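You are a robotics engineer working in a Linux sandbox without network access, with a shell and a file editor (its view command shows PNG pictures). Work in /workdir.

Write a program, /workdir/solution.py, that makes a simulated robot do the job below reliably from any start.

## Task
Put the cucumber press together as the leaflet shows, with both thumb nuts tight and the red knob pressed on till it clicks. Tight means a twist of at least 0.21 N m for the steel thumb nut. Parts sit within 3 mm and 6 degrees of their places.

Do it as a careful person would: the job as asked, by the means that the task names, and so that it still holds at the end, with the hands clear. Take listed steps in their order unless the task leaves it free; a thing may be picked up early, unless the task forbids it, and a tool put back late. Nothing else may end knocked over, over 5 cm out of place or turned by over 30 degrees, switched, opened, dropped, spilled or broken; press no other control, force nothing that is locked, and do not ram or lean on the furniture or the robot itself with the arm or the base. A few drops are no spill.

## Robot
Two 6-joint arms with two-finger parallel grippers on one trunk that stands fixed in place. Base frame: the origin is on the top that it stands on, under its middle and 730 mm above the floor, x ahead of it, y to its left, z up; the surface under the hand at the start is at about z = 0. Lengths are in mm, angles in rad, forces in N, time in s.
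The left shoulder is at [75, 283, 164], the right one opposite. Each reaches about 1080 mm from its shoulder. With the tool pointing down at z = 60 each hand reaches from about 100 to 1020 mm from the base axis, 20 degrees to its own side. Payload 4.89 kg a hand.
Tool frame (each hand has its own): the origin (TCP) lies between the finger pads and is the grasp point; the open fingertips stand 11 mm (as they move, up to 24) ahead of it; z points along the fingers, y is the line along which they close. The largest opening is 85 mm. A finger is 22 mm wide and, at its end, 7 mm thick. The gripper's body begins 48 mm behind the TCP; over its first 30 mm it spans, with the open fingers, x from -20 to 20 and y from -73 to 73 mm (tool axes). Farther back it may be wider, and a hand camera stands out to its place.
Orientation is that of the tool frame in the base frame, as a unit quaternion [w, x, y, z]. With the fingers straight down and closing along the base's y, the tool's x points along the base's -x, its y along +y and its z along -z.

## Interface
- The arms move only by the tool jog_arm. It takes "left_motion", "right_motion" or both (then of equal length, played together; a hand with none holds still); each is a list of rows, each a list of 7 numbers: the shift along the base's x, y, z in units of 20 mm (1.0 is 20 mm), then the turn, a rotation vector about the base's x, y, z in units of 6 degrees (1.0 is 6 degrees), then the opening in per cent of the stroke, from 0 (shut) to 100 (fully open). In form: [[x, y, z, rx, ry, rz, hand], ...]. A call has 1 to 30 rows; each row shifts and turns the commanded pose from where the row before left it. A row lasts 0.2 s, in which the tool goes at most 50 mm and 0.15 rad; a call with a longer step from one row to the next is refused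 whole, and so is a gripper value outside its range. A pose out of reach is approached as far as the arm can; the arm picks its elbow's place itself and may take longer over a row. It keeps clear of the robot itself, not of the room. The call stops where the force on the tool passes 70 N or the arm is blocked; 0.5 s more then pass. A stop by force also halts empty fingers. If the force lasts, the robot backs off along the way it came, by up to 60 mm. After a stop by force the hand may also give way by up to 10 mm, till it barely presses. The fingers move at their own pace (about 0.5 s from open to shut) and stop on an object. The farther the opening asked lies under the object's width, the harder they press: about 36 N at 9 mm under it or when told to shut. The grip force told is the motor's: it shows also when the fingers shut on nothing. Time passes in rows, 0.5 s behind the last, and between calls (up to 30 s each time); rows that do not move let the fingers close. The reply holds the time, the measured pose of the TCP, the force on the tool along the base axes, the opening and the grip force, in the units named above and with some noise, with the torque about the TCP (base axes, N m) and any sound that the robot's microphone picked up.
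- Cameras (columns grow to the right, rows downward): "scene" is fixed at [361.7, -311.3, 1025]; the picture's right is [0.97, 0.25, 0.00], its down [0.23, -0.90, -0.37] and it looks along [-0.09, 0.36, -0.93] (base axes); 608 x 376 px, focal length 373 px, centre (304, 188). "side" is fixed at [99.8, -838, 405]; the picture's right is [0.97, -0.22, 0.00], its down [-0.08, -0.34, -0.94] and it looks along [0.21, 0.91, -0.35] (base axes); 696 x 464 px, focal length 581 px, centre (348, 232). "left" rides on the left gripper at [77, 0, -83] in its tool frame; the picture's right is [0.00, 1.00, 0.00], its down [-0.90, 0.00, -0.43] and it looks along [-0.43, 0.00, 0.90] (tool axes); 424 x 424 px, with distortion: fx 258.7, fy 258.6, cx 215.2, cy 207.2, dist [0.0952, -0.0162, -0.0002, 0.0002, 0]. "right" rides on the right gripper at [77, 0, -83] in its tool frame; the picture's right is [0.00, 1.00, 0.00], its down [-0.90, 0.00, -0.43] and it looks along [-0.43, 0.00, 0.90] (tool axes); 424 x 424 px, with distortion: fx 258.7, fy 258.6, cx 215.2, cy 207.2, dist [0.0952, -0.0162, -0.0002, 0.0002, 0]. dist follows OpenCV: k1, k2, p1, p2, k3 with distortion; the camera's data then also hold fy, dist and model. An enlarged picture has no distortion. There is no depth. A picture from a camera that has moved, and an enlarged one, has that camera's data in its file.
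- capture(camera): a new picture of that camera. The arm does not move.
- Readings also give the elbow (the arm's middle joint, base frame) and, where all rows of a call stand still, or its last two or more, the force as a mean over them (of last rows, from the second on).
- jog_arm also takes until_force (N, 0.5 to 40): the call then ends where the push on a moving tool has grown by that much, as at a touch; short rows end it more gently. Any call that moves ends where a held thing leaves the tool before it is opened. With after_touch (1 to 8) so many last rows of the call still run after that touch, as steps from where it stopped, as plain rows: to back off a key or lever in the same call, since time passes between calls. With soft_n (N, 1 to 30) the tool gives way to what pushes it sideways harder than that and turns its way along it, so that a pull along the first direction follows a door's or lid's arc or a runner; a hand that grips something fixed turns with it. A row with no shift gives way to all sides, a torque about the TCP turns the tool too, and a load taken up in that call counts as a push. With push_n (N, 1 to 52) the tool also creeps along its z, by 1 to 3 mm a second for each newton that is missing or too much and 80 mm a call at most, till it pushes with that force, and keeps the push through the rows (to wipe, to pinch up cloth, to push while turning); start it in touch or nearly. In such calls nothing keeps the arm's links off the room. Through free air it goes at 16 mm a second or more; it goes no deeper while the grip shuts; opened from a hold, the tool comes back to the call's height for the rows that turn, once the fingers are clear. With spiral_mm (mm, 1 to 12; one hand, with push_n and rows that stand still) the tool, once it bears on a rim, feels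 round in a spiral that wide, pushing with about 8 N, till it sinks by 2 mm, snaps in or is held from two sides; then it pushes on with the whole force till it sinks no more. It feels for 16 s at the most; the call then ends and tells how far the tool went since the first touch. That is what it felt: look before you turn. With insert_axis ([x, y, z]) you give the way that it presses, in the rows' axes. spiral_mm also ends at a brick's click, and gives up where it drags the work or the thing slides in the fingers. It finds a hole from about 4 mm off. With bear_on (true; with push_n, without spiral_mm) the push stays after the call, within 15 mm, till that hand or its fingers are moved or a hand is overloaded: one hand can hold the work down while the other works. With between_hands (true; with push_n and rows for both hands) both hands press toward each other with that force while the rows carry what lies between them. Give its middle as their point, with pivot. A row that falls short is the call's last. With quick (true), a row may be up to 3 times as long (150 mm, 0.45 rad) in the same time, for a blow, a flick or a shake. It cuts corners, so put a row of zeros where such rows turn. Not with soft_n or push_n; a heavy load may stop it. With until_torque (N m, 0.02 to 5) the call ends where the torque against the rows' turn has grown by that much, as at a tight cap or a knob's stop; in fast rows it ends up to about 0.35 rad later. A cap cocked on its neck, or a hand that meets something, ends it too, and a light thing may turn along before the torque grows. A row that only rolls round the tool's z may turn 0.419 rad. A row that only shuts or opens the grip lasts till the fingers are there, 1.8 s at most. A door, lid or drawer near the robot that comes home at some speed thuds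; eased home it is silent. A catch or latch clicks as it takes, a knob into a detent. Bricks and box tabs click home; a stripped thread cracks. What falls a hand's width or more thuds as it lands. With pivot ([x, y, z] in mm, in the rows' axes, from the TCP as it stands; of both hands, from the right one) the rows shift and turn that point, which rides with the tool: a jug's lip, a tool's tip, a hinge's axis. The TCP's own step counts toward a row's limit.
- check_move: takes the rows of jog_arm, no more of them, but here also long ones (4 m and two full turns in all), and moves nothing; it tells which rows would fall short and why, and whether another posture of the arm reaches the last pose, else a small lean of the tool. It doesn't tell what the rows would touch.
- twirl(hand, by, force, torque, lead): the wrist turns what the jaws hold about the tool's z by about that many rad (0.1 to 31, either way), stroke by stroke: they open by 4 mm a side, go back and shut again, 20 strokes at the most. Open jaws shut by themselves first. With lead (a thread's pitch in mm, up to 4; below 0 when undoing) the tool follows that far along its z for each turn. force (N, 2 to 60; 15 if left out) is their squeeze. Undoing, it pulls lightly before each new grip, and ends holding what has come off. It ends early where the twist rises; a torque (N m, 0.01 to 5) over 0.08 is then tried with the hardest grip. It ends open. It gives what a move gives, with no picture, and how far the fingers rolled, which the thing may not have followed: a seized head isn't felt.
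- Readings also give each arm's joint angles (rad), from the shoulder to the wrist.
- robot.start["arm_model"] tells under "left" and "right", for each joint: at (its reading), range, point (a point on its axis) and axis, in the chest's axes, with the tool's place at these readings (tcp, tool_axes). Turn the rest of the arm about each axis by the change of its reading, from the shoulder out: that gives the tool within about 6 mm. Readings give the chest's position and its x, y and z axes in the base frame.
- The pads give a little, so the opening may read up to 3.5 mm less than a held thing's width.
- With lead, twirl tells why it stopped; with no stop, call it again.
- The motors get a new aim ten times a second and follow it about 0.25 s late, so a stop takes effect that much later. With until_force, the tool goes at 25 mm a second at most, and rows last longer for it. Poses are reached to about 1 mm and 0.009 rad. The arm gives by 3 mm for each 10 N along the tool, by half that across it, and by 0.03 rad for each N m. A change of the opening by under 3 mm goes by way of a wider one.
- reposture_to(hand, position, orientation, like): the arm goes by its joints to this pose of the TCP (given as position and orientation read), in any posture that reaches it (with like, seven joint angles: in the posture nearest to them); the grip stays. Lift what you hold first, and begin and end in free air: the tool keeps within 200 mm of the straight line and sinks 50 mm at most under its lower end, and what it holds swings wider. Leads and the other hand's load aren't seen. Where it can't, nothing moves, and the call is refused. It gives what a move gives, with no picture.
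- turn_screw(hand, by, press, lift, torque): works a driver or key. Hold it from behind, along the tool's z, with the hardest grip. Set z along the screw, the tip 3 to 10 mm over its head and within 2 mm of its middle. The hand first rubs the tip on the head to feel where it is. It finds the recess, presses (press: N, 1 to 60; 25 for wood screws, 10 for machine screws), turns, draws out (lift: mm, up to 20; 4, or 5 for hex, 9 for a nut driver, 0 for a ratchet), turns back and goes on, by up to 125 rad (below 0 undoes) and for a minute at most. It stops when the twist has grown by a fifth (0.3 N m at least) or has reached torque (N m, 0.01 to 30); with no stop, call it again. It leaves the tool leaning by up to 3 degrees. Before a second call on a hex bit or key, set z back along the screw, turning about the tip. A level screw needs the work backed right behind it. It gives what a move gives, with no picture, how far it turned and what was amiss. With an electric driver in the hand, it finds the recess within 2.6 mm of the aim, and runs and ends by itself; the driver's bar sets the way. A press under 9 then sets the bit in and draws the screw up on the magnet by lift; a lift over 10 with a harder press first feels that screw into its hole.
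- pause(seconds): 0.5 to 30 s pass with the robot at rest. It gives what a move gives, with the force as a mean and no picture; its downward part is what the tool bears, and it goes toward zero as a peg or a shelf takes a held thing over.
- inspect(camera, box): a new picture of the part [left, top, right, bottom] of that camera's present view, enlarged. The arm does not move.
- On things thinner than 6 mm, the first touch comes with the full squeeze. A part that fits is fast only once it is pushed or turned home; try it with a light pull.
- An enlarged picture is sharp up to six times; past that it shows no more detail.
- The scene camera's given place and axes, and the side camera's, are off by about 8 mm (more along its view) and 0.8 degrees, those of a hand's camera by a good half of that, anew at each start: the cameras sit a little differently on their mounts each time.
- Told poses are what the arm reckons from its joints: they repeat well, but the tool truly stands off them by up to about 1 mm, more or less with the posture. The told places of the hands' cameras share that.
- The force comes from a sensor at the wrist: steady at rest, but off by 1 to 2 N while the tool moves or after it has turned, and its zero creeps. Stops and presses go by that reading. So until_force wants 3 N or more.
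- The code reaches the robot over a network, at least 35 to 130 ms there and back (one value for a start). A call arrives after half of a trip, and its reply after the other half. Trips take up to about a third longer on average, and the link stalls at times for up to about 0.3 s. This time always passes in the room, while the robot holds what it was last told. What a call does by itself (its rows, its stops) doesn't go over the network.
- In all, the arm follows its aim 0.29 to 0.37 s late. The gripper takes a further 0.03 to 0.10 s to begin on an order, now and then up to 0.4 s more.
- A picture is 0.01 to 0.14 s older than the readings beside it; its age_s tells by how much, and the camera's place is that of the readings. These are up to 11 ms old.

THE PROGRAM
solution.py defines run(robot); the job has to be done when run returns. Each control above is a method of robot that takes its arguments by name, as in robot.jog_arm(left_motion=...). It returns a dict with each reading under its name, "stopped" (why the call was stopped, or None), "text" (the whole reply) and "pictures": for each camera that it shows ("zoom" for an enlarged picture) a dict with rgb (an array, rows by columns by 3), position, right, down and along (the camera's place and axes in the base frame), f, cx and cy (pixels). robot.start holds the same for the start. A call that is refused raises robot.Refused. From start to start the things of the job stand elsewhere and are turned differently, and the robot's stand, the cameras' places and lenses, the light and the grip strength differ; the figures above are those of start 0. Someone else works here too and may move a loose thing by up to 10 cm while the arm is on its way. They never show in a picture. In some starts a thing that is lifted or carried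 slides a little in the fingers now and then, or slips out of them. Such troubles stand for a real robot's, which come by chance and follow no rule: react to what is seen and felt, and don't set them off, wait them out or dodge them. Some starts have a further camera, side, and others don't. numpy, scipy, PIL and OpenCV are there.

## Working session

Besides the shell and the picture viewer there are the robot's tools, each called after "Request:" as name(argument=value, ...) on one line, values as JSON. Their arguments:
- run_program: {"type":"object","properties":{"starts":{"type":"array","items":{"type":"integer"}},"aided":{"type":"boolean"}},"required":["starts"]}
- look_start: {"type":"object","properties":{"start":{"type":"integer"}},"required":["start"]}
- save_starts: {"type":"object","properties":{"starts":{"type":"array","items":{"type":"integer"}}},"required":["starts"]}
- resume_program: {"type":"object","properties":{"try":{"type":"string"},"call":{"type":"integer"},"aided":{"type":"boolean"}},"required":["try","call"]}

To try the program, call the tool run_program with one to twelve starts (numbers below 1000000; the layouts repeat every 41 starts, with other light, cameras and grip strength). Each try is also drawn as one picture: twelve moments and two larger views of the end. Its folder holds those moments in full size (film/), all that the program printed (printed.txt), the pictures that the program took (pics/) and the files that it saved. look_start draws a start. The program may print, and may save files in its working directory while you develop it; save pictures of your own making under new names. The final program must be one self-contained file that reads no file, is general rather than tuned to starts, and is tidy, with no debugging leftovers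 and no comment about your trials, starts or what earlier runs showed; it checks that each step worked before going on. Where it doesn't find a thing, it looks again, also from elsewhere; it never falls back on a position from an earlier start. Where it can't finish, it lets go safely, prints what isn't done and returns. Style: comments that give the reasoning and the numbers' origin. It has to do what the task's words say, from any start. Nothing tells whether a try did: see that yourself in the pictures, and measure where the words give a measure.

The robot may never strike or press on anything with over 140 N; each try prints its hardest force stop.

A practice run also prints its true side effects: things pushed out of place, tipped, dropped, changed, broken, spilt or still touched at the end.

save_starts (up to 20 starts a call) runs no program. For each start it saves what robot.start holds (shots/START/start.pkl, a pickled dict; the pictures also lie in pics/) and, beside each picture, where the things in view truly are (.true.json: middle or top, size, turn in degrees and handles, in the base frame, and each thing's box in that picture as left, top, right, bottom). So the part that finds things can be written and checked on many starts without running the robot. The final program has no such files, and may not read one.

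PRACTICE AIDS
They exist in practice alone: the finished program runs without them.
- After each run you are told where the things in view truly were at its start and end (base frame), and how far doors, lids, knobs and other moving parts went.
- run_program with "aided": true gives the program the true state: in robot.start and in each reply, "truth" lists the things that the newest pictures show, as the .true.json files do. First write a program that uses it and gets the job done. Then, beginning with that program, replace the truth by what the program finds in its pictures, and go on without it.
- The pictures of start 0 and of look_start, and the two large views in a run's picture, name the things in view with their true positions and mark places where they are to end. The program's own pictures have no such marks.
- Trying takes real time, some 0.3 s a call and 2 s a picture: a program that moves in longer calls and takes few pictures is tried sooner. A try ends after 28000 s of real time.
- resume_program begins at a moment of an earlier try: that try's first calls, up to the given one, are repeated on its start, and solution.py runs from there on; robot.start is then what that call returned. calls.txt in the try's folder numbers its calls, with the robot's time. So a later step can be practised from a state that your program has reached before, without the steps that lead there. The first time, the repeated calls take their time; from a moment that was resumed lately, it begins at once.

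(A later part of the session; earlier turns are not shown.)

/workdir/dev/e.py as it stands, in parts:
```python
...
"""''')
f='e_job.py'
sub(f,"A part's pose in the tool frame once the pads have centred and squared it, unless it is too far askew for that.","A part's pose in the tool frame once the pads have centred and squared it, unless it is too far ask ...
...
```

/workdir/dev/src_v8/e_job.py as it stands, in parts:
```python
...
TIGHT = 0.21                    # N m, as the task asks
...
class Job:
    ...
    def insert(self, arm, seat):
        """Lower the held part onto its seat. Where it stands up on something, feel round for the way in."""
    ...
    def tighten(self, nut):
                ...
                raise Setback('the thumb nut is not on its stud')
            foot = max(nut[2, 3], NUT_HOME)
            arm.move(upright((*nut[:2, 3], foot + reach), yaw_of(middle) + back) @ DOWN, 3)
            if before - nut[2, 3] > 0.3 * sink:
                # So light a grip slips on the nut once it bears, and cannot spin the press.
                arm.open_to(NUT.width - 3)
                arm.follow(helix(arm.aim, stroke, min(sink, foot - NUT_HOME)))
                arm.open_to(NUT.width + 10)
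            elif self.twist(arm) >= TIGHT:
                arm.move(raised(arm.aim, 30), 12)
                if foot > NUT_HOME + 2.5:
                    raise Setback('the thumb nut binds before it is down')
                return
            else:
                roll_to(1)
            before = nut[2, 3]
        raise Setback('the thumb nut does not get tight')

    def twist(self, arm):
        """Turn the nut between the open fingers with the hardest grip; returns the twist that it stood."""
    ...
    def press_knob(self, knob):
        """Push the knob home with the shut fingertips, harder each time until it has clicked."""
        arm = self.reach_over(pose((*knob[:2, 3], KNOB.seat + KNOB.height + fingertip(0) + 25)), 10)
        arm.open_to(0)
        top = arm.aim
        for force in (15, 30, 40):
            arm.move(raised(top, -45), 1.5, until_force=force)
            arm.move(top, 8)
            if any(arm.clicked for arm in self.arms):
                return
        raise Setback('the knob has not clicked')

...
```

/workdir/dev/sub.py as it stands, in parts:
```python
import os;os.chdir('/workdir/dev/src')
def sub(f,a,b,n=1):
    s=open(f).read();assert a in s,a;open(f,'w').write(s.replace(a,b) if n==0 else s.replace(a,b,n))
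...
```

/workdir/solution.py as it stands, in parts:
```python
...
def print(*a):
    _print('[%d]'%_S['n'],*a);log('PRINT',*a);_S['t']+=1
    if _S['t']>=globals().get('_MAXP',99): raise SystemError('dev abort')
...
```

Request:
run_program(starts=[127,128,129,130,131,132,133,134,135,143,152,160], aided=true)

```text
start 127: the program ran to its end; ended at 1206 s after 842 calls; force stops 0; side effects: none; picture: runs/039_start127/film.png
truly, at the start (base frame, mm): press base middle [271.0, -161.0, 76.0], turned 9.0 degrees; juice cup middle [125.0, 119.0, 13.0], turned 139.0 degrees; press shelf middle [324.0, 151.0, 15.0], turned 0.0 degrees; strainer funnel middle [197.0, -37.0, 16.0], turned -147.0 degrees; press barrel middle [272.0, -481.0, 30.0], turned 117.0 degrees; press plunger middle [426.0, -279.0, 47.0], turned 24.0 degrees; press yoke middle [324.0, 234.0, 17.0], turned 0.0 degrees; steel thumb nut middle [337.0, -38.0, 8.0], turned -52.0 degrees; steel thumb nut middle [397.0, -400.0, 8.0], turned -157.0 degrees; palm knob middle [223.0, -301.0, 13.0], turned 179.0 degrees; cucumber press leaflet middle [568.0, 21.0, 133.0], turned -105.0 degrees; cell cap middle [465.0, -565.0, 13.0], turned -90.0 degrees; cell cap middle [390.0, -565.0, 13.0], turned -90.0 degrees; round cell middle [320.0, -565.0, 25.0], turned -90.0 degrees; round cell middle [255.0, -565.0, 25.0], turned -90.0 degrees; gear cover middle [380.0, -655.0, 17.0], turned -180.0 degrees
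truly, at the end (base frame, mm): press base middle [270.0, -161.0, 76.0], turned 8.0 degrees; juice cup middle [271.0, -160.0, 25.0], turned 127.0 degrees; press shelf middle [271.0, -160.0, 55.0], turned 8.0 degrees; strainer funnel middle [272.0, -161.0, 58.0], turned -115.0 degrees; press barrel middle [272.0, -161.0, 98.0], turned -40.0 degrees; press plunger middle [272.0, -161.0, 121.0], turned -33.0 degrees; press yoke middle [271.0, -161.0, 134.0], turned 8.0 degrees; steel thumb nut middle [211.0, -169.0, 147.0], turned -53.0 degrees; steel thumb nut middle [330.0, -152.0, 147.0], turned 113.0 degrees; palm knob middle [272.0, -161.0, 170.0], turned -153.0 degrees; strainer rest middle [365.0, 70.0, 9.0], turned -90.0 degrees; cucumber press leaflet middle [568.0, 21.0, 133.0], turned -105.0 degrees
[239] Setback: the barrel has been moved.
[383] Setback: the barrel does not go home.
END

start 128: the program ran to its end; ended at 1007 s after 628 calls; force stops 0; side effects: none; picture: runs/039_start128/film.png
truly, at the start (base frame, mm): press base middle [424.0, 12.0, 76.0], turned 87.0 degrees; juice cup middle [134.0, 70.0, 13.0], turned -132.0 degrees; press shelf middle [243.0, 266.0, 15.0], turned -15.0 degrees; strainer funnel middle [305.0, -41.0, 16.0], turned -104.0 degrees; press barrel middle [359.0, -189.0, 30.0], turned 105.0 degrees; press plunger middle [181.0, -207.0, 47.0], turned -88.0 degrees; press yoke middle [265.0, 346.0, 17.0], turned -15.0 degrees; steel thumb nut middle [250.0, -215.0, 8.0], turned -27.0 degrees; steel thumb nut middle [461.0, -266.0, 8.0], turned -57.0 degrees; palm knob middle [267.0, 58.0, 13.0], turned -170.0 degrees; cucumber press leaflet middle [598.0, 25.0, 133.0], turned -89.0 degrees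; strainer rest middle [365.0, 170.0, 9.0], turned -90.0 degrees; cell cap middle [465.0, -465.0, 13.0], turned -90.0 degrees; bar rest middle [253.0, 302.0, 6.0], turned -15.0 degrees; cell cap middle [390.0, -465.0, 13.0], turned -90.0 degrees
truly, at the end (base frame, mm): press base middle [424.0, 12.0, 76.0], turned 86.0 degrees; juice cup middle [424.0, 13.0, 25.0], turned -161.0 degrees; press shelf middle [424.0, 12.0, 55.0], turned 87.0 degrees; strainer funnel middle [425.0, 12.0, 58.0], turned -103.0 degrees; press barrel middle [424.0, 11.0, 98.0], turned 106.0 degrees; press plunger middle [424.0, 11.0, 121.0], turned -109.0 degrees; press yoke middle [424.0, 12.0, 134.0], turned 87.0 degrees; steel thumb nut middle [420.0, -47.0, 147.0], turned 46.0 degrees; steel thumb nut middle [427.0, 72.0, 147.0], turned 60.0 degrees; palm knob middle [424.0, 11.0, 170.0], turned 87.0 degrees; cucumber press leaflet middle [598.0, 25.0, 133.0], turned -89.0 degrees; strainer rest middle [365.0, 170.0, 9.0], turned -90.0 degrees; bar rest middle [253.0, 302.0, 6.0], turned -15.0 degrees
END

start 129: the program ran to its end; ended at 1027 s after 711 calls; force stops 0; side effects: none; picture: runs/039_start129/film.png
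truly, at the start (base frame, mm): press base middle [240.0, -50.0, 76.0], turned -90.0 degrees; juice cup middle [61.0, -98.0, 13.0], turned 12.0 degrees; press shelf middle [168.0, 221.0, 15.0], turned -16.0 degrees; strainer funnel middle [372.0, 30.0, 16.0], turned -53.0 degrees; press barrel middle [448.0, -304.0, 30.0], turned -164.0 degrees; press plunger middle [190.0, -457.0, 47.0], turned -79.0 degrees; press yoke middle [191.0, 300.0, 17.0], turned -16.0 degrees; steel thumb nut middle [300.0, -183.0, 8.0], turned -39.0 degrees; steel thumb nut middle [387.0, -135.0, 8.0], turned -129.0 degrees; palm knob middle [403.0, -58.0, 13.0], turned -148.0 degrees; cucumber press leaflet middle [564.0, 25.0, 133.0], turned -88.0 degrees; strainer rest middle [315.0, 120.0, 9.0], turned -90.0 degrees; cell cap middle [415.0, -515.0, 13.0], turned -90.0 degrees; bar rest middle [179.0, 257.0, 6.0], turned -16.0 degrees
truly, at the end (base frame, mm): press base middle [239.0, -51.0, 76.0], turned -91.0 degrees; juice cup middle [238.0, -50.0, 25.0], turned -104.0 degrees; press shelf middle [239.0, -50.0, 55.0], turned 89.0 degrees; strainer funnel middle [239.0, -50.0, 58.0], turned -65.0 degrees; press barrel middle [238.0, -50.0, 98.0], turned 144.0 degrees; press plunger middle [239.0, -50.0, 121.0], turned 49.0 degrees; press yoke middle [238.0, -51.0, 134.0], turned -91.0 degrees; steel thumb nut middle [238.0, -111.0, 147.0], turned 172.0 degrees; steel thumb nut middle [240.0, 9.0, 147.0], turned 139.0 degrees; palm knob middle [239.0, -50.0, 171.0], turned -129.0 degrees; strainer rest middle [315.0, 120.0, 9.0], turned -90.0 degrees; cucumber press leaflet middle [564.0, 25.0, 133.0], turned -88.0 degrees; bar rest middle [179.0, 257.0, 6.0], turned -16.0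 degrees
END

start 130: the program ran to its end; ended at 898 s after 619 calls; force stops 0; side effects: none; picture: runs/039_start130/film.png
truly, at the start (base frame, mm): press base middle [173.0, -95.0, 76.0], turned 77.0 degrees; juice cup middle [233.0, 109.0, 13.0], turned 125.0 degrees; press shelf middle [227.0, 248.0, 15.0], turned 23.0 degrees; strainer funnel middle [440.0, -19.0, 16.0], turned -154.0 degrees; press barrel middle [332.0, -88.0, 30.0], turned 142.0 degrees; press plunger middle [421.0, -148.0, 47.0], turned 74.0 degrees; press yoke middle [195.0, 325.0, 17.0], turned 23.0 degrees; steel thumb nut middle [353.0, -229.0, 8.0], turned 52.0 degrees; steel thumb nut middle [392.0, -320.0, 8.0], turned 66.0 degrees; palm knob middle [442.0, -244.0, 13.0], turned -51.0 degrees; cucumber press leaflet middle [607.0, -63.0, 133.0], turned -88.0 degrees; cell cap middle [465.0, -515.0, 13.0], turned -90.0 degrees; strainer rest middle [365.0, 120.0, 9.0], turned -90.0 degrees; cell cap middle [390.0, -515.0, 13.0], turned -90.0 degrees
truly, at the end (base frame, mm): press base middle [172.0, -97.0, 76.0], turned 74.0 degrees; juice cup middle [172.0, -97.0, 25.0], turned 99.0 degrees; press shelf middle [172.0, -97.0, 55.0], turned 74.0 degrees; strainer funnel middle [172.0, -96.0, 58.0], turned -125.0 degrees; press barrel middle [172.0, -96.0, 98.0], turned 131.0 degrees; press plunger middle [173.0, -96.0, 121.0], turned 49.0 degrees; press yoke middle [172.0, -96.0, 134.0], turned 74.0 degrees; steel thumb nut middle [156.0, -154.0, 147.0], turned 32.0 degrees; steel thumb nut middle [189.0, -39.0, 147.0], turned -24.0 degrees; palm knob middle [173.0, -96.0, 170.0], turned -167.0 degrees; strainer rest middle [365.0, 120.0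, 9.0], turned -90.0 degrees
END

start 131: the program ran to its end; ended at 1075 s after 672 calls; force stops 0; side effects: none; picture: runs/039_start131/film.png
truly, at the start (base frame, mm): press base middle [386.0, -13.0, 76.0], turned -162.0 degrees; juice cup middle [152.0, -6.0, 13.0], turned 46.0 degrees; press shelf middle [341.0, 259.0, 15.0], turned -1.0 degrees; strainer funnel middle [388.0, 462.0, 16.0], turned -120.0 degrees; press barrel middle [106.0, -98.0, 30.0], turned 7.0 degrees; press plunger middle [385.0, -217.0, 47.0], turned 35.0 degrees; press yoke middle [344.0, 342.0, 17.0], turned -1.0 degrees; steel thumb nut middle [480.0, -408.0, 8.0], turned 158.0 degrees; steel thumb nut middle [246.0, -108.0, 8.0], turned -15.0 degrees; palm knob middle [200.0, -193.0, 13.0], turned 49.0 degrees; cucumber press leaflet middle [598.0, -16.0, 133.0], turned -91.0 degrees; bar rest middle [342.0, 297.0, 6.0], turned -1.0 degrees; strainer rest middle [365.0, 170.0, 9.0], turned -90.0 degrees
truly, at the end (base frame, mm): press base middle [386.0, -14.0, 76.0], turned -163.0 degrees; juice cup middle [385.0, -14.0, 25.0], turned 42.0 degrees; press shelf middle [386.0, -13.0, 55.0], turned 17.0 degrees; strainer funnel middle [386.0, -13.0, 58.0], turned -3.0 degrees; press barrel middle [385.0, -13.0, 98.0], turned 3.0 degrees; press plunger middle [386.0, -13.0, 121.0], turned 17.0 degrees; press yoke middle [385.0, -13.0, 134.0], turned -163.0 degrees; steel thumb nut middle [443.0, 4.0, 147.0], turned -30.0 degrees; steel thumb nut middle [328.0, -32.0, 147.0], turned -8.0 degrees; palm knob middle [386.0, -13.0, 170.0], turned 86.0 degrees; cucumber press leaflet middle [598.0, -16.0, 133.0], turned -91.0 degrees; strainer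 rest middle [365.0, 170.0, 9.0], turned -90.0 degrees; bar rest middle [343.0, 297.0, 6.0], turned -1.0 degrees
[182] Setback: the strainer has to be stood up and gripped anew.
END

start 132: the program ran to its end; ended at 1273 s after 823 calls; force stops 0; side effects: none; picture: runs/039_start132/film.png
truly, at the start (base frame, mm): press base middle [212.0, 31.0, 76.0], turned -178.0 degrees; juice cup middle [377.0, -55.0, 13.0], turned 1.0 degrees; press shelf middle [191.0, 245.0, 15.0], turned -29.0 degrees; strainer funnel middle [450.0, 39.0, 16.0], turned -97.0 degrees; press barrel middle [461.0, -245.0, 30.0], turned -148.0 degrees; press plunger middle [243.0, -117.0, 47.0], turned 64.0 degrees; press yoke middle [230.0, 318.0, 17.0], turned -29.0 degrees; steel thumb nut middle [267.0, -271.0, 8.0], turned -132.0 degrees; steel thumb nut middle [125.0, -299.0, 8.0], turned 147.0 degrees; palm knob middle [432.0, -150.0, 13.0], turned 54.0 degrees; cucumber press leaflet middle [616.0, 25.0, 133.0], turned -91.0 degrees; strainer rest middle [365.0, 170.0, 9.0], turned -90.0 degrees; cell cap middle [465.0, -465.0, 13.0], turned -90.0 degrees; cell cap middle [390.0, -465.0, 13.0], turned -90.0 degrees; round cell middle [320.0, -465.0, 25.0], turned -90.0 degrees; bar rest middle [209.0, 279.0, 6.0], turned -29.0 degrees
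truly, at the end (base frame, mm): press base middle [211.0, 31.0, 76.0], turned -179.0 degrees; juice cup middle [211.0, 31.0, 25.0], turned -16.0 degrees; press shelf middle [212.0, 31.0, 55.0], turned 1.0 degrees; strainer funnel middle [212.0, 32.0, 58.0], turned -72.0 degrees; press barrel middle [211.0, 32.0, 98.0], turned -137.0 degrees; press plunger middle [211.0, 31.0, 121.0], turned 33.0 degrees; press yoke middle [211.0, 31.0, 134.0], turned 1.0 degrees; steel thumb nut middle [151.0, 30.0, 147.0], turned -130.0 degrees; steel thumb nut middle [271.0, 32.0, 147.0], turned 155.0 degrees; palm knob middle [211.0, 31.0, 170.0], turned -56.0 degrees; strainer rest middle [365.0, 170.0, 9.0], turned -90.0 degrees; bar rest middle [208.0, 278.0, 6.0], turned -28.0 degrees
[135] Setback: the shelf slipped out of the hand.
[569] Setback: the thumb nut has to be stood up and gripped anew.
[621] Setback: the thumb nut has been moved.
END

start 133: the program ran to its end; ended at 962 s after 618 calls; force stops 0; side effects: none; picture: runs/039_start133/film.png
truly, at the start (base frame, mm): press base middle [210.0, 45.0, 76.0], turned 167.0 degrees; juice cup middle [373.0, 108.0, 13.0], turned 115.0 degrees; press shelf middle [257.0, 327.0, 15.0], turned -22.0 degrees; strainer funnel middle [272.0, -122.0, 16.0], turned -157.0 degrees; press barrel middle [73.0, -159.0, 30.0], turned -162.0 degrees; press plunger middle [443.0, -308.0, 47.0], turned -151.0 degrees; press yoke middle [288.0, 404.0, 17.0], turned -22.0 degrees; steel thumb nut middle [380.0, -89.0, 8.0], turned -91.0 degrees; steel thumb nut middle [276.0, -211.0, 8.0], turned 96.0 degrees; palm knob middle [157.0, -238.0, 13.0], turned -144.0 degrees; cucumber press leaflet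 middle [544.0, -19.0, 133.0], turned -90.0 degrees; bar rest middle [271.0, 362.0, 6.0], turned -22.0 degrees; strainer rest middle [315.0, 220.0, 9.0], turned -90.0 degrees; cell cap middle [415.0, -415.0, 13.0], turned -90.0 degrees
truly, at the end (base frame, mm): press base middle [209.0, 43.0, 76.0], turned 166.0 degrees; juice cup middle [209.0, 44.0, 25.0], turned 141.0 degrees; press shelf middle [209.0, 44.0, 55.0], turned -14.0 degrees; strainer funnel middle [209.0, 44.0, 58.0], turned -161.0 degrees; press barrel middle [208.0, 44.0, 98.0], turned -96.0 degrees; press plunger middle [209.0, 44.0, 121.0], turned -118.0 degrees; press yoke middle [209.0, 44.0, 134.0], turned -14.0 degrees; steel thumb nut middle [267.0, 29.0, 147.0], turned -70.0 degrees; steel thumb nut middle [151.0, 58.0, 147.0], turned 40.0 degrees; palm knob middle [209.0, 44.0, 171.0], turned -123.0 degrees; strainer rest middle [315.0, 220.0, 9.0], turned -90.0 degrees; cucumber press leaflet middle [544.0, -19.0, 133.0], turned -90.0 degrees; bar rest middle [271.0, 362.0, 6.0], turned -22.0 degrees
truly, parts that move: second left window sash turns from 0 (shut) to 80 (open) degrees: 0 at the start, 0 to 0 on the way, 0 at the end
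END

start 134: the program ran to its end; ended at 973 s after 649 calls; force stops 0; side effects: none; picture: runs/039_start134/film.png
truly, at the start (base frame, mm): press base middle [190.0, -58.0, 76.0], turned -136.0 degrees; juice cup middle [443.0, -20.0, 13.0], turned 161.0 degrees; press shelf middle [229.0, 185.0, 15.0], turned 22.0 degrees; strainer funnel middle [402.0, -135.0, 16.0], turned -162.0 degrees; press barrel middle [457.0, -432.0, 30.0], turned -66.0 degrees; press plunger middle [353.0, -37.0, 47.0], turned 129.0 degrees; press yoke middle [198.0, 262.0, 17.0], turned 22.0 degrees; steel thumb nut middle [387.0, -368.0, 8.0], turned -88.0 degrees; steel thumb nut middle [265.0, -415.0, 8.0], turned -162.0 degrees; palm knob middle [267.0, -265.0, 13.0], turned 113.0 degrees; cucumber press leaflet middle [614.0, -100.0, 133.0], turned -90.0 degrees; strainer rest middle [365.0, 70.0, 9.0], turned -90.0 degrees; cell cap middle [465.0, -565.0, 13.0], turned -90.0 degrees; cell cap middle [390.0, -565.0, 13.0], turned -90.0 degrees; round cell middle [320.0, -565.0, 25.0], turned -90.0 degrees; round cell middle [255.0, -565.0, 25.0], turned -90.0 degrees
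truly, at the end (base frame, mm): press base middle [190.0, -59.0, 76.0], turned -137.0 degrees; juice cup middle [189.0, -59.0, 25.0], turned -159.0 degrees; press shelf middle [190.0, -59.0, 55.0], turned 44.0 degrees; strainer funnel middle [190.0, -58.0, 58.0], turned -108.0 degrees; press barrel middle [190.0, -58.0, 98.0], turned -40.0 degrees; press plunger middle [190.0, -59.0, 121.0], turned -177.0 degrees; press yoke middle [190.0, -58.0, 134.0], turned 43.0 degrees; steel thumb nut middle [146.0, -100.0, 147.0], turned -25.0 degrees; steel thumb nut middle [233.0, -18.0, 147.0], turned 11.0 degrees; palm knob middle [190.0, -59.0, 170.0], turned 76.0 degrees; strainer rest middle [365.0, 70.0, 9.0], turned -90.0 degrees; bar rest middle [216.0, 219.0, 6.0], turned 22.0 degrees
END

start 135: the program ran to its end; ended at 1122 s after 781 calls; force stops 0; side effects: none; picture: runs/039_start135/film.png
truly, at the start (base frame, mm): press base middle [347.0, 3.0, 76.0], turned 8.0 degrees; juice cup middle [210.0, 299.0, 13.0], turned 37.0 degrees; press shelf middle [318.0, 437.0, 15.0], turned -4.0 degrees; strainer funnel middle [394.0, 211.0, 16.0], turned 3.0 degrees; press barrel middle [89.0, -167.0, 30.0], turned 117.0 degrees; press plunger middle [-2.0, 135.0, 47.0], turned 13.0 degrees; press yoke middle [324.0, 520.0, 17.0], turned -4.0 degrees; steel thumb nut middle [140.0, -56.0, 8.0], turned -178.0 degrees; steel thumb nut middle [304.0, -105.0, 8.0], turned -74.0 degrees; palm knob middle [314.0, 247.0, 13.0], turned -135.0 degrees; cucumber press leaflet middle [572.0, 143.0, 133.0], turned -91.0 degrees; bar rest middle [321.0, 475.0, 6.0], turned -4.0 degrees
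truly, at the end (base frame, mm): press base middle [347.0, 2.0, 76.0], turned 7.0 degrees; juice cup middle [346.0, 2.0, 25.0], turned 24.0 degrees; press shelf middle [347.0, 2.0, 55.0], turned -173.0 degrees; strainer funnel middle [348.0, 2.0, 58.0], turned 36.0 degrees; press barrel middle [348.0, 2.0, 98.0], turned -156.0 degrees; press plunger middle [348.0, 2.0, 121.0], turned -136.0 degrees; press yoke middle [347.0, 2.0, 134.0], turned 7.0 degrees; steel thumb nut middle [406.0, 10.0, 147.0], turned 46.0 degrees; steel thumb nut middle [287.0, -5.0, 147.0], turned -91.0 degrees; palm knob middle [348.0, 2.0, 170.0], turned -158.0 degrees; cucumber press leaflet middle [572.0, 143.0, 133.0], turned -91.0 degrees; cell cap middle [340.0, -315.0, 13.0], turned -90.0 degrees; round cell middle [270.0, -315.0, 25.0], turned -90.0 degrees; cell cap middle [415.0, -315.0, 13.0], turned -90.0 degrees; strainer rest middle [315.0, 320.0, 9.0], turned -90.0 degrees; round cell middle [205.0, -315.0, 25.0], turned -90.0 degrees
truly, parts that move: second left window handle turns from 0 (shut) to 90 (open) degrees: 0 at the start, 0 to 0 on the way, 0 at the end
[322] Setback: the plunger has to be stood up and gripped anew.
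[704] Setback: the knob has been moved.
END

start 143: the program ran to its end; ended at 1165 s after 764 calls; force stops 0; side effects: none; picture: runs/039_start143/film.png
truly, at the start (base frame, mm): press base middle [140.0, 25.0, 76.0], turned 86.0 degrees; juice cup middle [145.0, 185.0, 13.0], turned -47.0 degrees; press shelf middle [302.0, 212.0, 15.0], turned 13.0 degrees; strainer funnel middle [391.0, -89.0, 16.0], turned 6.0 degrees; press barrel middle [229.0, -218.0, 30.0], turned 170.0 degrees; press plunger middle [118.0, -306.0, 47.0], turned -47.0 degrees; press yoke middle [283.0, 293.0, 17.0], turned 13.0 degrees; steel thumb nut middle [440.0, -420.0, 8.0], turned 172.0 degrees; steel thumb nut middle [321.0, -316.0, 8.0], turned 116.0 degrees; palm knob middle [268.0, -33.0, 13.0], turned 46.0 degrees; cucumber press leaflet middle [567.0, 5.0, 133.0], turned -92.0 degrees; strainer rest middle [315.0, 120.0, 9.0], turned -90.0 degrees; bar rest middle [293.0, 249.0, 6.0], turned 13.0 degrees; cell cap middle [415.0, -515.0, 13.0], turned -90.0 degrees; cell cap middle [340.0, -515.0, 13.0], turned -90.0 degrees
truly, at the end (base frame, mm): press base middle [140.0, 25.0, 76.0], turned 86.0 degrees; juice cup middle [139.0, 25.0, 25.0], turned -46.0 degrees; press shelf middle [140.0, 25.0, 55.0], turned 86.0 degrees; strainer funnel middle [140.0, 25.0, 58.0], turned 20.0 degrees; press barrel middle [141.0, 25.0, 98.0], turned 170.0 degrees; press plunger middle [141.0, 26.0, 121.0], turned 58.0 degrees; press yoke middle [140.0, 26.0, 134.0], turned -94.0 degrees; steel thumb nut middle [144.0, 85.0, 147.0], turned -12.0 degrees; steel thumb nut middle [135.0, -35.0, 147.0], turned 53.0 degrees; palm knob middle [141.0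, 26.0, 170.0], turned -89.0 degrees; strainer rest middle [315.0, 120.0, 9.0], turned -90.0 degrees; bar rest middle [293.0, 249.0, 6.0], turned 13.0 degrees
[212] Setback: the barrel has to be set down for the other hand.
[344] Setback: the plunger has to be stood up and gripped anew.
END

start 152: the program ran to its end; ended at 965 s after 621 calls; force stops 0; side effects: none; picture: runs/039_start152/film.png
truly, at the start (base frame, mm): press base middle [308.0, 6.0, 76.0], turned -117.0 degrees; juice cup middle [133.0, -19.0, 13.0], turned 64.0 degrees; press shelf middle [399.0, 260.0, 15.0], turned 8.0 degrees; strainer funnel middle [459.0, -10.0, 16.0], turned -76.0 degrees; press barrel middle [238.0, -382.0, 30.0], turned 18.0 degrees; press plunger middle [127.0, -205.0, 47.0], turned -110.0 degrees; press yoke middle [388.0, 342.0, 17.0], turned 8.0 degrees; steel thumb nut middle [178.0, -115.0, 8.0], turned 101.0 degrees; steel thumb nut middle [452.0, -208.0, 8.0], turned -133.0 degrees; palm knob middle [280.0, -161.0, 13.0], turned -168.0 degrees; cucumber press leaflet middle [614.0, 26.0, 133.0], turned -91.0 degrees; strainer rest middle [365.0, 170.0, 9.0], turned -90.0 degrees; bar rest middle [394.0, 297.0, 6.0], turned 8.0 degrees; cell cap middle [465.0, -465.0, 13.0], turned -90.0 degrees
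truly, at the end (base frame, mm): press base middle [307.0, 6.0, 76.0], turned -119.0 degrees; juice cup middle [307.0, 6.0, 25.0], turned 55.0 degrees; press shelf middle [307.0, 6.0, 55.0], turned -119.0 degrees; strainer funnel middle [308.0, 6.0, 58.0], turned -69.0 degrees; press barrel middle [308.0, 6.0, 98.0], turned -105.0 degrees; press plunger middle [308.0, 7.0, 121.0], turned -53.0 degrees; press yoke middle [308.0, 6.0, 134.0], turned 61.0 degrees; steel thumb nut middle [279.0, -47.0, 147.0], turned 58.0 degrees; steel thumb nut middle [336.0, 58.0, 147.0], turned -27.0 degrees; palm knob middle [308.0, 7.0, 171.0], turned 48.0 degrees; strainer rest middle [365.0, 170.0, 9.0], turned -90.0 degrees; cucumber press leaflet middle [614.0, 26.0, 133.0], turned -91.0 degrees; bar rest middle [395.0, 296.0, 6.0], turned 8.0 degrees
END

start 160: the program ran to its end; ended at 1168 s after 758 calls; force stops 0; side effects: none; picture: runs/039_start160/film.png
truly, at the start (base frame, mm): press base middle [290.0, 0.0, 76.0], turned -90.0 degrees; juice cup middle [116.0, 163.0, 13.0], turned -132.0 degrees; press shelf middle [413.0, 256.0, 15.0], turned -2.0 degrees; strainer funnel middle [258.0, 176.0, 16.0], turned 3.0 degrees; press barrel middle [228.0, -309.0, 30.0], turned 6.0 degrees; press plunger middle [422.0, -21.0, 47.0], turned 140.0 degrees; press yoke middle [416.0, 339.0, 17.0], turned -2.0 degrees; steel thumb nut middle [421.0, -336.0, 8.0], turned -30.0 degrees; steel thumb nut middle [209.0, -138.0, 8.0], turned -35.0 degrees; palm knob middle [131.0, -25.0, 13.0], turned 112.0 degrees; cucumber press leaflet middle [604.0, -25.0, 133.0], turned -86.0 degrees; bar rest middle [414.0, 294.0, 6.0], turned -2.0 degrees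; cell cap middle [465.0, -465.0, 13.0], turned -90.0 degrees; cell cap middle [390.0, -465.0, 13.0], turned -90.0 degrees
truly, at the end (base frame, mm): press base middle [289.0, -1.0, 76.0], turned -91.0 degrees; juice cup middle [289.0, 0.0, 25.0], turned -159.0 degrees; press shelf middle [290.0, -2.0, 55.0], turned 89.0 degrees; strainer funnel middle [290.0, -1.0, 58.0], turned 7.0 degrees; press barrel middle [290.0, -1.0, 98.0], turned 49.0 degrees; press plunger middle [290.0, -1.0, 121.0], turned 113.0 degrees; press yoke middle [290.0, 0.0, 134.0], turned 89.0 degrees; steel thumb nut middle [291.0, 59.0, 147.0], turned 87.0 degrees; steel thumb nut middle [288.0, -61.0, 147.0], turned -44.0 degrees; palm knob middle [290.0, -1.0, 170.0], turned 10.0 degrees; strainer rest middle [365.0, 170.0, 9.0], turned -90.0 degrees; cucumber press leaflet middle [604.0, -25.0, 133.0], turned -86.0 degrees; bar rest middle [414.0, 294.0, 6.0], turned -2.0 degrees
[152] Setback: the shelf slipped out of the hand.
[423] Setback: the thumb nut has been moved.
END
```

```bash
cd /workdir; for r in runs/03[89]*; do grep TWIST $r/log.txt | awk '{printf "%s ", $2}'; echo -n "| "; done; echo; dev/L 039_start127 255 315 170 | grep -v "^ FIT best\|<genexpr>" | sed 's/<persist//; s/M \[[^]]*\]//' | tail -42
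```

```text
0.31 0.30 | 0.34 0.36 | 0.29 0.31 | 0.41 0.31 | 0.32 0.32 | 0.36 0.32 | 0.37 0.40 | 0.35 0.31 | 0.29 0.35 | 0.35 0.35 | 0.32 0.34 | 0.31 0.34 | 0.31 0.32 | 0.30 0.33 | 0.03 0.05 0.33 0.30 | 0.35 0.31 | 0.38 0.33 | 0.34 0.28 | 0.28 0.41 | 0.34 0.34 | 0.35 0.33 | 0.30 0.32 | 0.28 0.33 | 0.37 0.31 | 
269 394s r travel<look_over<perched n8 [270.4,-224.0,295.2] F [-1.1,4.8,-2.3]  w 85.2 0.1 
 PERCH barrel [267,270] False TRUE [([270.0,-398.0,30.0],0)] 4s
 NEW [array([ 255.,-557.]),array([ 390.,-554.]),array([ 464.,-553.]),array([ 265.,-421.]),array([ 11.,-299.])]
 SEARCH barrel [246,247,250,251,254,255] [array([ 270.,-398., 0.]),array([ 270.,-159., 0.])] 1.0s
272 405s r travel<park<use<locate n15 [120.1,-130.6,693.9] F [-0.3,3.2,-1.5]  w 85.2 0.0 
274 410s l travel<look_over<locate n22 [398.2,-293.3,295.4] F [-0.2,-0.6,0.3]  w 85.2 0.0 
277 414s l travel<look_over<locate n14 [293.8,-349.9,295.6] F [-1.6,0.5,-0.4]  w 85.2 0.1 
 RECOG barrel [278,275] [ 265. -421.] tilt 0 q0.88 [ 271.8 -398.7 32.7] TRUE press barrel [270.0,-398.0,30.0] tilt 0
282 424s l travel<pick n6 [271.9,-398.8,225.8] F [-1.8,0.3,-0.2]  w 74.5 0.1 
283 430s l pick n18 [272.1,-398.7,94.5] F [0.2,-0.4,0.4]  w 74.5 0.1 
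 FIT pick BARREL [284] q0.93 [ 271.4 -398.6 2.7] d [-0.4 0.1 0. ] [0. 0. 0.] ERR [ 1.4 -0.6 2.7] tilt 0/0.0
 GRASP barrel left lean 0.00 roll 2.21
285 433s l move<grab<grab<pick n10 [272.1,-398.6,57.4] F [-0.3,0.4,-0.4]  w 74.5 0.0 
286 434s l move<grab<grab<pick n3 [272.2,-398.8,52.3] F [0.1,-0.2,0.3]  w 74.5 0.1 
287 435s l open_to<grab<grab<pick n1 [272.2,-398.8,52.3] F [0.1,-0.1,0.2]  w 62.5 0.1 
288 437s l open_to<grab<grab<pick n1 [272.2,-398.9,52.4] F [0.5,-0.5,-0.2]  w 57.5 27.1 
 FIT grab BARREL [289] q0.90 [ 272.1 -398.9 2.7] d [ 0. -0. -0.1] [ 0. -0. -0.] ERR [1.1 0. 2.7] tilt 0/0.2
290 439s l move<pick n5 [271.9,-398.4,94.8] F [0.3,-0.1,-2.9]  w 57.5 26.6 
293 445s l travel<look_over<find_base n23 [337.0,-201.0,245.3] F [2.1,-1.8,-1.5]  w 57.5 26.4 
 FIT find_base BASE [294] q0.95 [ 272.1 -161.1 0. ] d [ 1.4 -0.1 0. ] [0. 0. 0.1] ERR [ 1.1 -0.1 0.5] tilt 0/0.0
 FIT find_base BASE [294] q0.95 [ 272.1 -161.2 0. ] d [ 1.3 -0.1 0. ] [0. 0. 0.2] ERR [ 1.1 -0.2 0.5] tilt 0/0.0
 FIT sight STRAINER [295] q1.00 [ 273. -160.4 42.1] d [1. 0.6 0.1] [0. 0. 0.] ERR [ 1. -0.4 0.1] tilt 0/0.0
297 448s l travel<place n9 [273.0,-160.9,146.1] F [2.8,-1.5,-0.9]  w 57.5 26.9 
 FIT gauge BARREL [298] q0.89 [ 273.1 -160.7 95.3] d [-0. 0.1 -1.1] [-0. -0. 0.] ERR [ 1. -0.7 1.3] tilt 0/0.3
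299 449s l move<insert<place n1 [273.0,-160.9,146.1] F [-0.1,-0.1,-2.5]  w 57.5 26.7 
300 452s l move<insert<place n7 [273.1,-160.2,125.8] F [-0.1,-0.4,-2.2]  w 57.5 26.8 
301 454s l move<insert<place n8 [273.4,-160.5,120.5] F [0.0,0.2,-2.2]  w 57.5 26.9 8 TOUCH
 FIT gauge BARREL [302] q0.90 [ 273.3 -160.6 69.9] d [-0. 0.1 -0.9] [ 0. 0. -0.] ERR [ 1.3 -0.5 1.9] tilt 0/0.2
303 456s l move<insert<place n3 [273.2,-160.4,125.4] F [-0.3,-0.4,-2.8]  w 57.5 26.3 
 FIT gauge BARREL [304] q0.83 [ 273.1 -160.7 75. ] d [-0. 0. -0.8] [0. 0. 0.] ERR [ 1.1 -0.5 2. ] tilt 0/0.4
305 457s l move<insert<place n1 [273.2,-160.5,125.5] F [-0.1,0.2,-2.1]  w 57.5 26.7 
306 458s l move<insert<place n1 [273.3,-160.5,125.5] F [-0.2,0.0,-2.4]  w 57.5 26.2 
307 460s l move<insert<place n8 [273.3,-160.8,120.2] F [0.8,0.4,-1.7]  w 57.5 27.1 8 TOUCH
 FIT gauge BARREL [308] q0.79 [ 273.2 -161. 70.1] d [-0. 0. -0.5] [ 0. 0. -0.] ERR [ 1.2 -0.8 2.1] tilt 0/0.2
309 462s l move<insert<place n3 [273.5,-160.5,124.9] F [-0.4,-0.2,-2.5]  w 57.5 26.3 
 FIT gauge BARREL [310] q0.94 [ 273.4 -160.7 74.4] d [-0. 0.1 -0.9] [0. 0. 0.] ERR [ 1.4 -0.6 1.4] tilt 0/0.4
311 463s l move<insert<place n1 [274.4,-160.8,125.1] F [-0.1,0.0,-2.6]  w 57.5 27.2 
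312 464s l move<insert<place n1 [274.4,-160.9,125.1] F [0.2,0.0,-2.2]  w 57.5 26.6 
313 466s l move<insert<place n7 [274.1,-160.3,120.2] F [0.2,0.0,-1.4]  w 57.5 26.1 7 TOUCH
 FIT gauge BARREL [314] q0.84 [ 274. -160.5 70. ] d [-0. 0.1 -0.5] [ 0. 0. -0.] ERR [ 1. -0.3 2. ] tilt 0/0.2
315 468s l move<insert<place n3 [274.1,-160.2,125.4] F [-0.2,-0.1,-3.2]  w 57.5 26.8 
 FIT gauge BARREL [316] q0.88 [ 274. -160.4 75. ] d [-0. 0.1 -0.7] [0. 0. 0.] ERR [ 1. -1.3 2. ] tilt 0/0.4
```

```bash
cd /workdir; grep -h TWIST runs/02[7-9]*/log.txt runs/03*/log.txt | awk '$2>0.1{print $2}' | sort | uniq -c | awk '{printf "%s:%s ",$2,$1}'; echo; grep TWIST runs/02[7-9]*/log.txt runs/03*/log.txt | awk '$3>0.12 && $3<0.28' | sed 's/, /,/g' | cut -c1-170 | head; grep -h TWIST runs/039_start13[2-5]/log.txt | sed 's/, /,/g'
```

```text
0.26:1 0.28:15 0.29:22 0.30:17 0.31:28 0.32:22 0.33:23 0.34:23 0.35:15 0.36:15 0.37:13 0.38:6 0.39:2 0.40:3 0.41:6 0.42:4 0.43:1 0.44:3 
runs/028_start40/log.txt:   TWIST 0.26 [-5,-8,-8,10,0,4,1,0,-5,-9,9,19,15,17,15,16,8,10,5,4,1,-2,-7,-1,15,25,20,11,14,15,11,4,-5]
   TWIST 0.34 [-1,-1,-9,20,13,3,15,24,34,41,-1]
   TWIST 0.28 [0,0,1,24,22,20,7,6,17,30,38,1]
   TWIST 0.28 [2,4,-2,45,47,2]
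   TWIST 0.41 [2,3,8,37,49,45,1]
   TWIST 0.34 [-1,-1,5,28,23,18,14,13,4,16,28,36,36,-1]
   TWIST 0.34 [0,0,1,11,4,19,30,31,42,0]
   TWIST 0.35 [-5,-5,-8,19,15,6,8,1,11,21,30,39,-5]
   TWIST 0.33 [-6,-7,-6,28,26,25,-8]
```

```bash
cd /workdir/dev; python3 - <<'EOF'
import sys;sys.path.insert(0,'/workdir/dev')
from sub import *
sub('e_job.py',"elif self.twist(arm) >= TIGHT:","elif (twist := self.twist(arm)) >= TIGHT:")
sub('e_job.py',"""binds before it is down')
""","""binds before it is down')
                print(f'A thumb nut is tight at {twist:.2f} N m.')
""")
sub('e_job.py',"""            if any(arm.clicked for arm in self.arms):
""","""            if any(arm.clicked for arm in self.arms):
                print('The knob has clicked.')
""")
EOF
cd ..; python3 dev/build.py; awk 'length>120{print FILENAME": "FNR}' solution.py; grep -n -i -E "truth|pickle|open\(|debug|trial|start [0-9]|run [0-9]|TODO" solution.py; python3 -m pyflakes solution.py 2>&1 | head -3; python3 --version; rm -rf dev/src_v8; cp -r dev/src dev/src_v8
```

```text
1485 lines
528:        trials = [(rest, (10, 10, 1, 0, 0, turn)) for rest in lie.part.rests] + [(8, (10, 10, 10, 0.3, 0.3, turn))]
529:        for height, freedom in trials if roughs else ():
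python3.13: No module named pyflakes
Python 3.13.15
```

```bash
cd /workdir; sed -i 's/        trials = \[(rest/        stands = [(rest/; s/in trials if roughs/in stands if roughs/' dev/src/c_vision.py; python3 dev/build.py; grep -c trial solution.py; md5sum solution.py
```

```text
1485 lines
0
388af30d8d6761e3c14c6e0d75aa5347  solution.py
```

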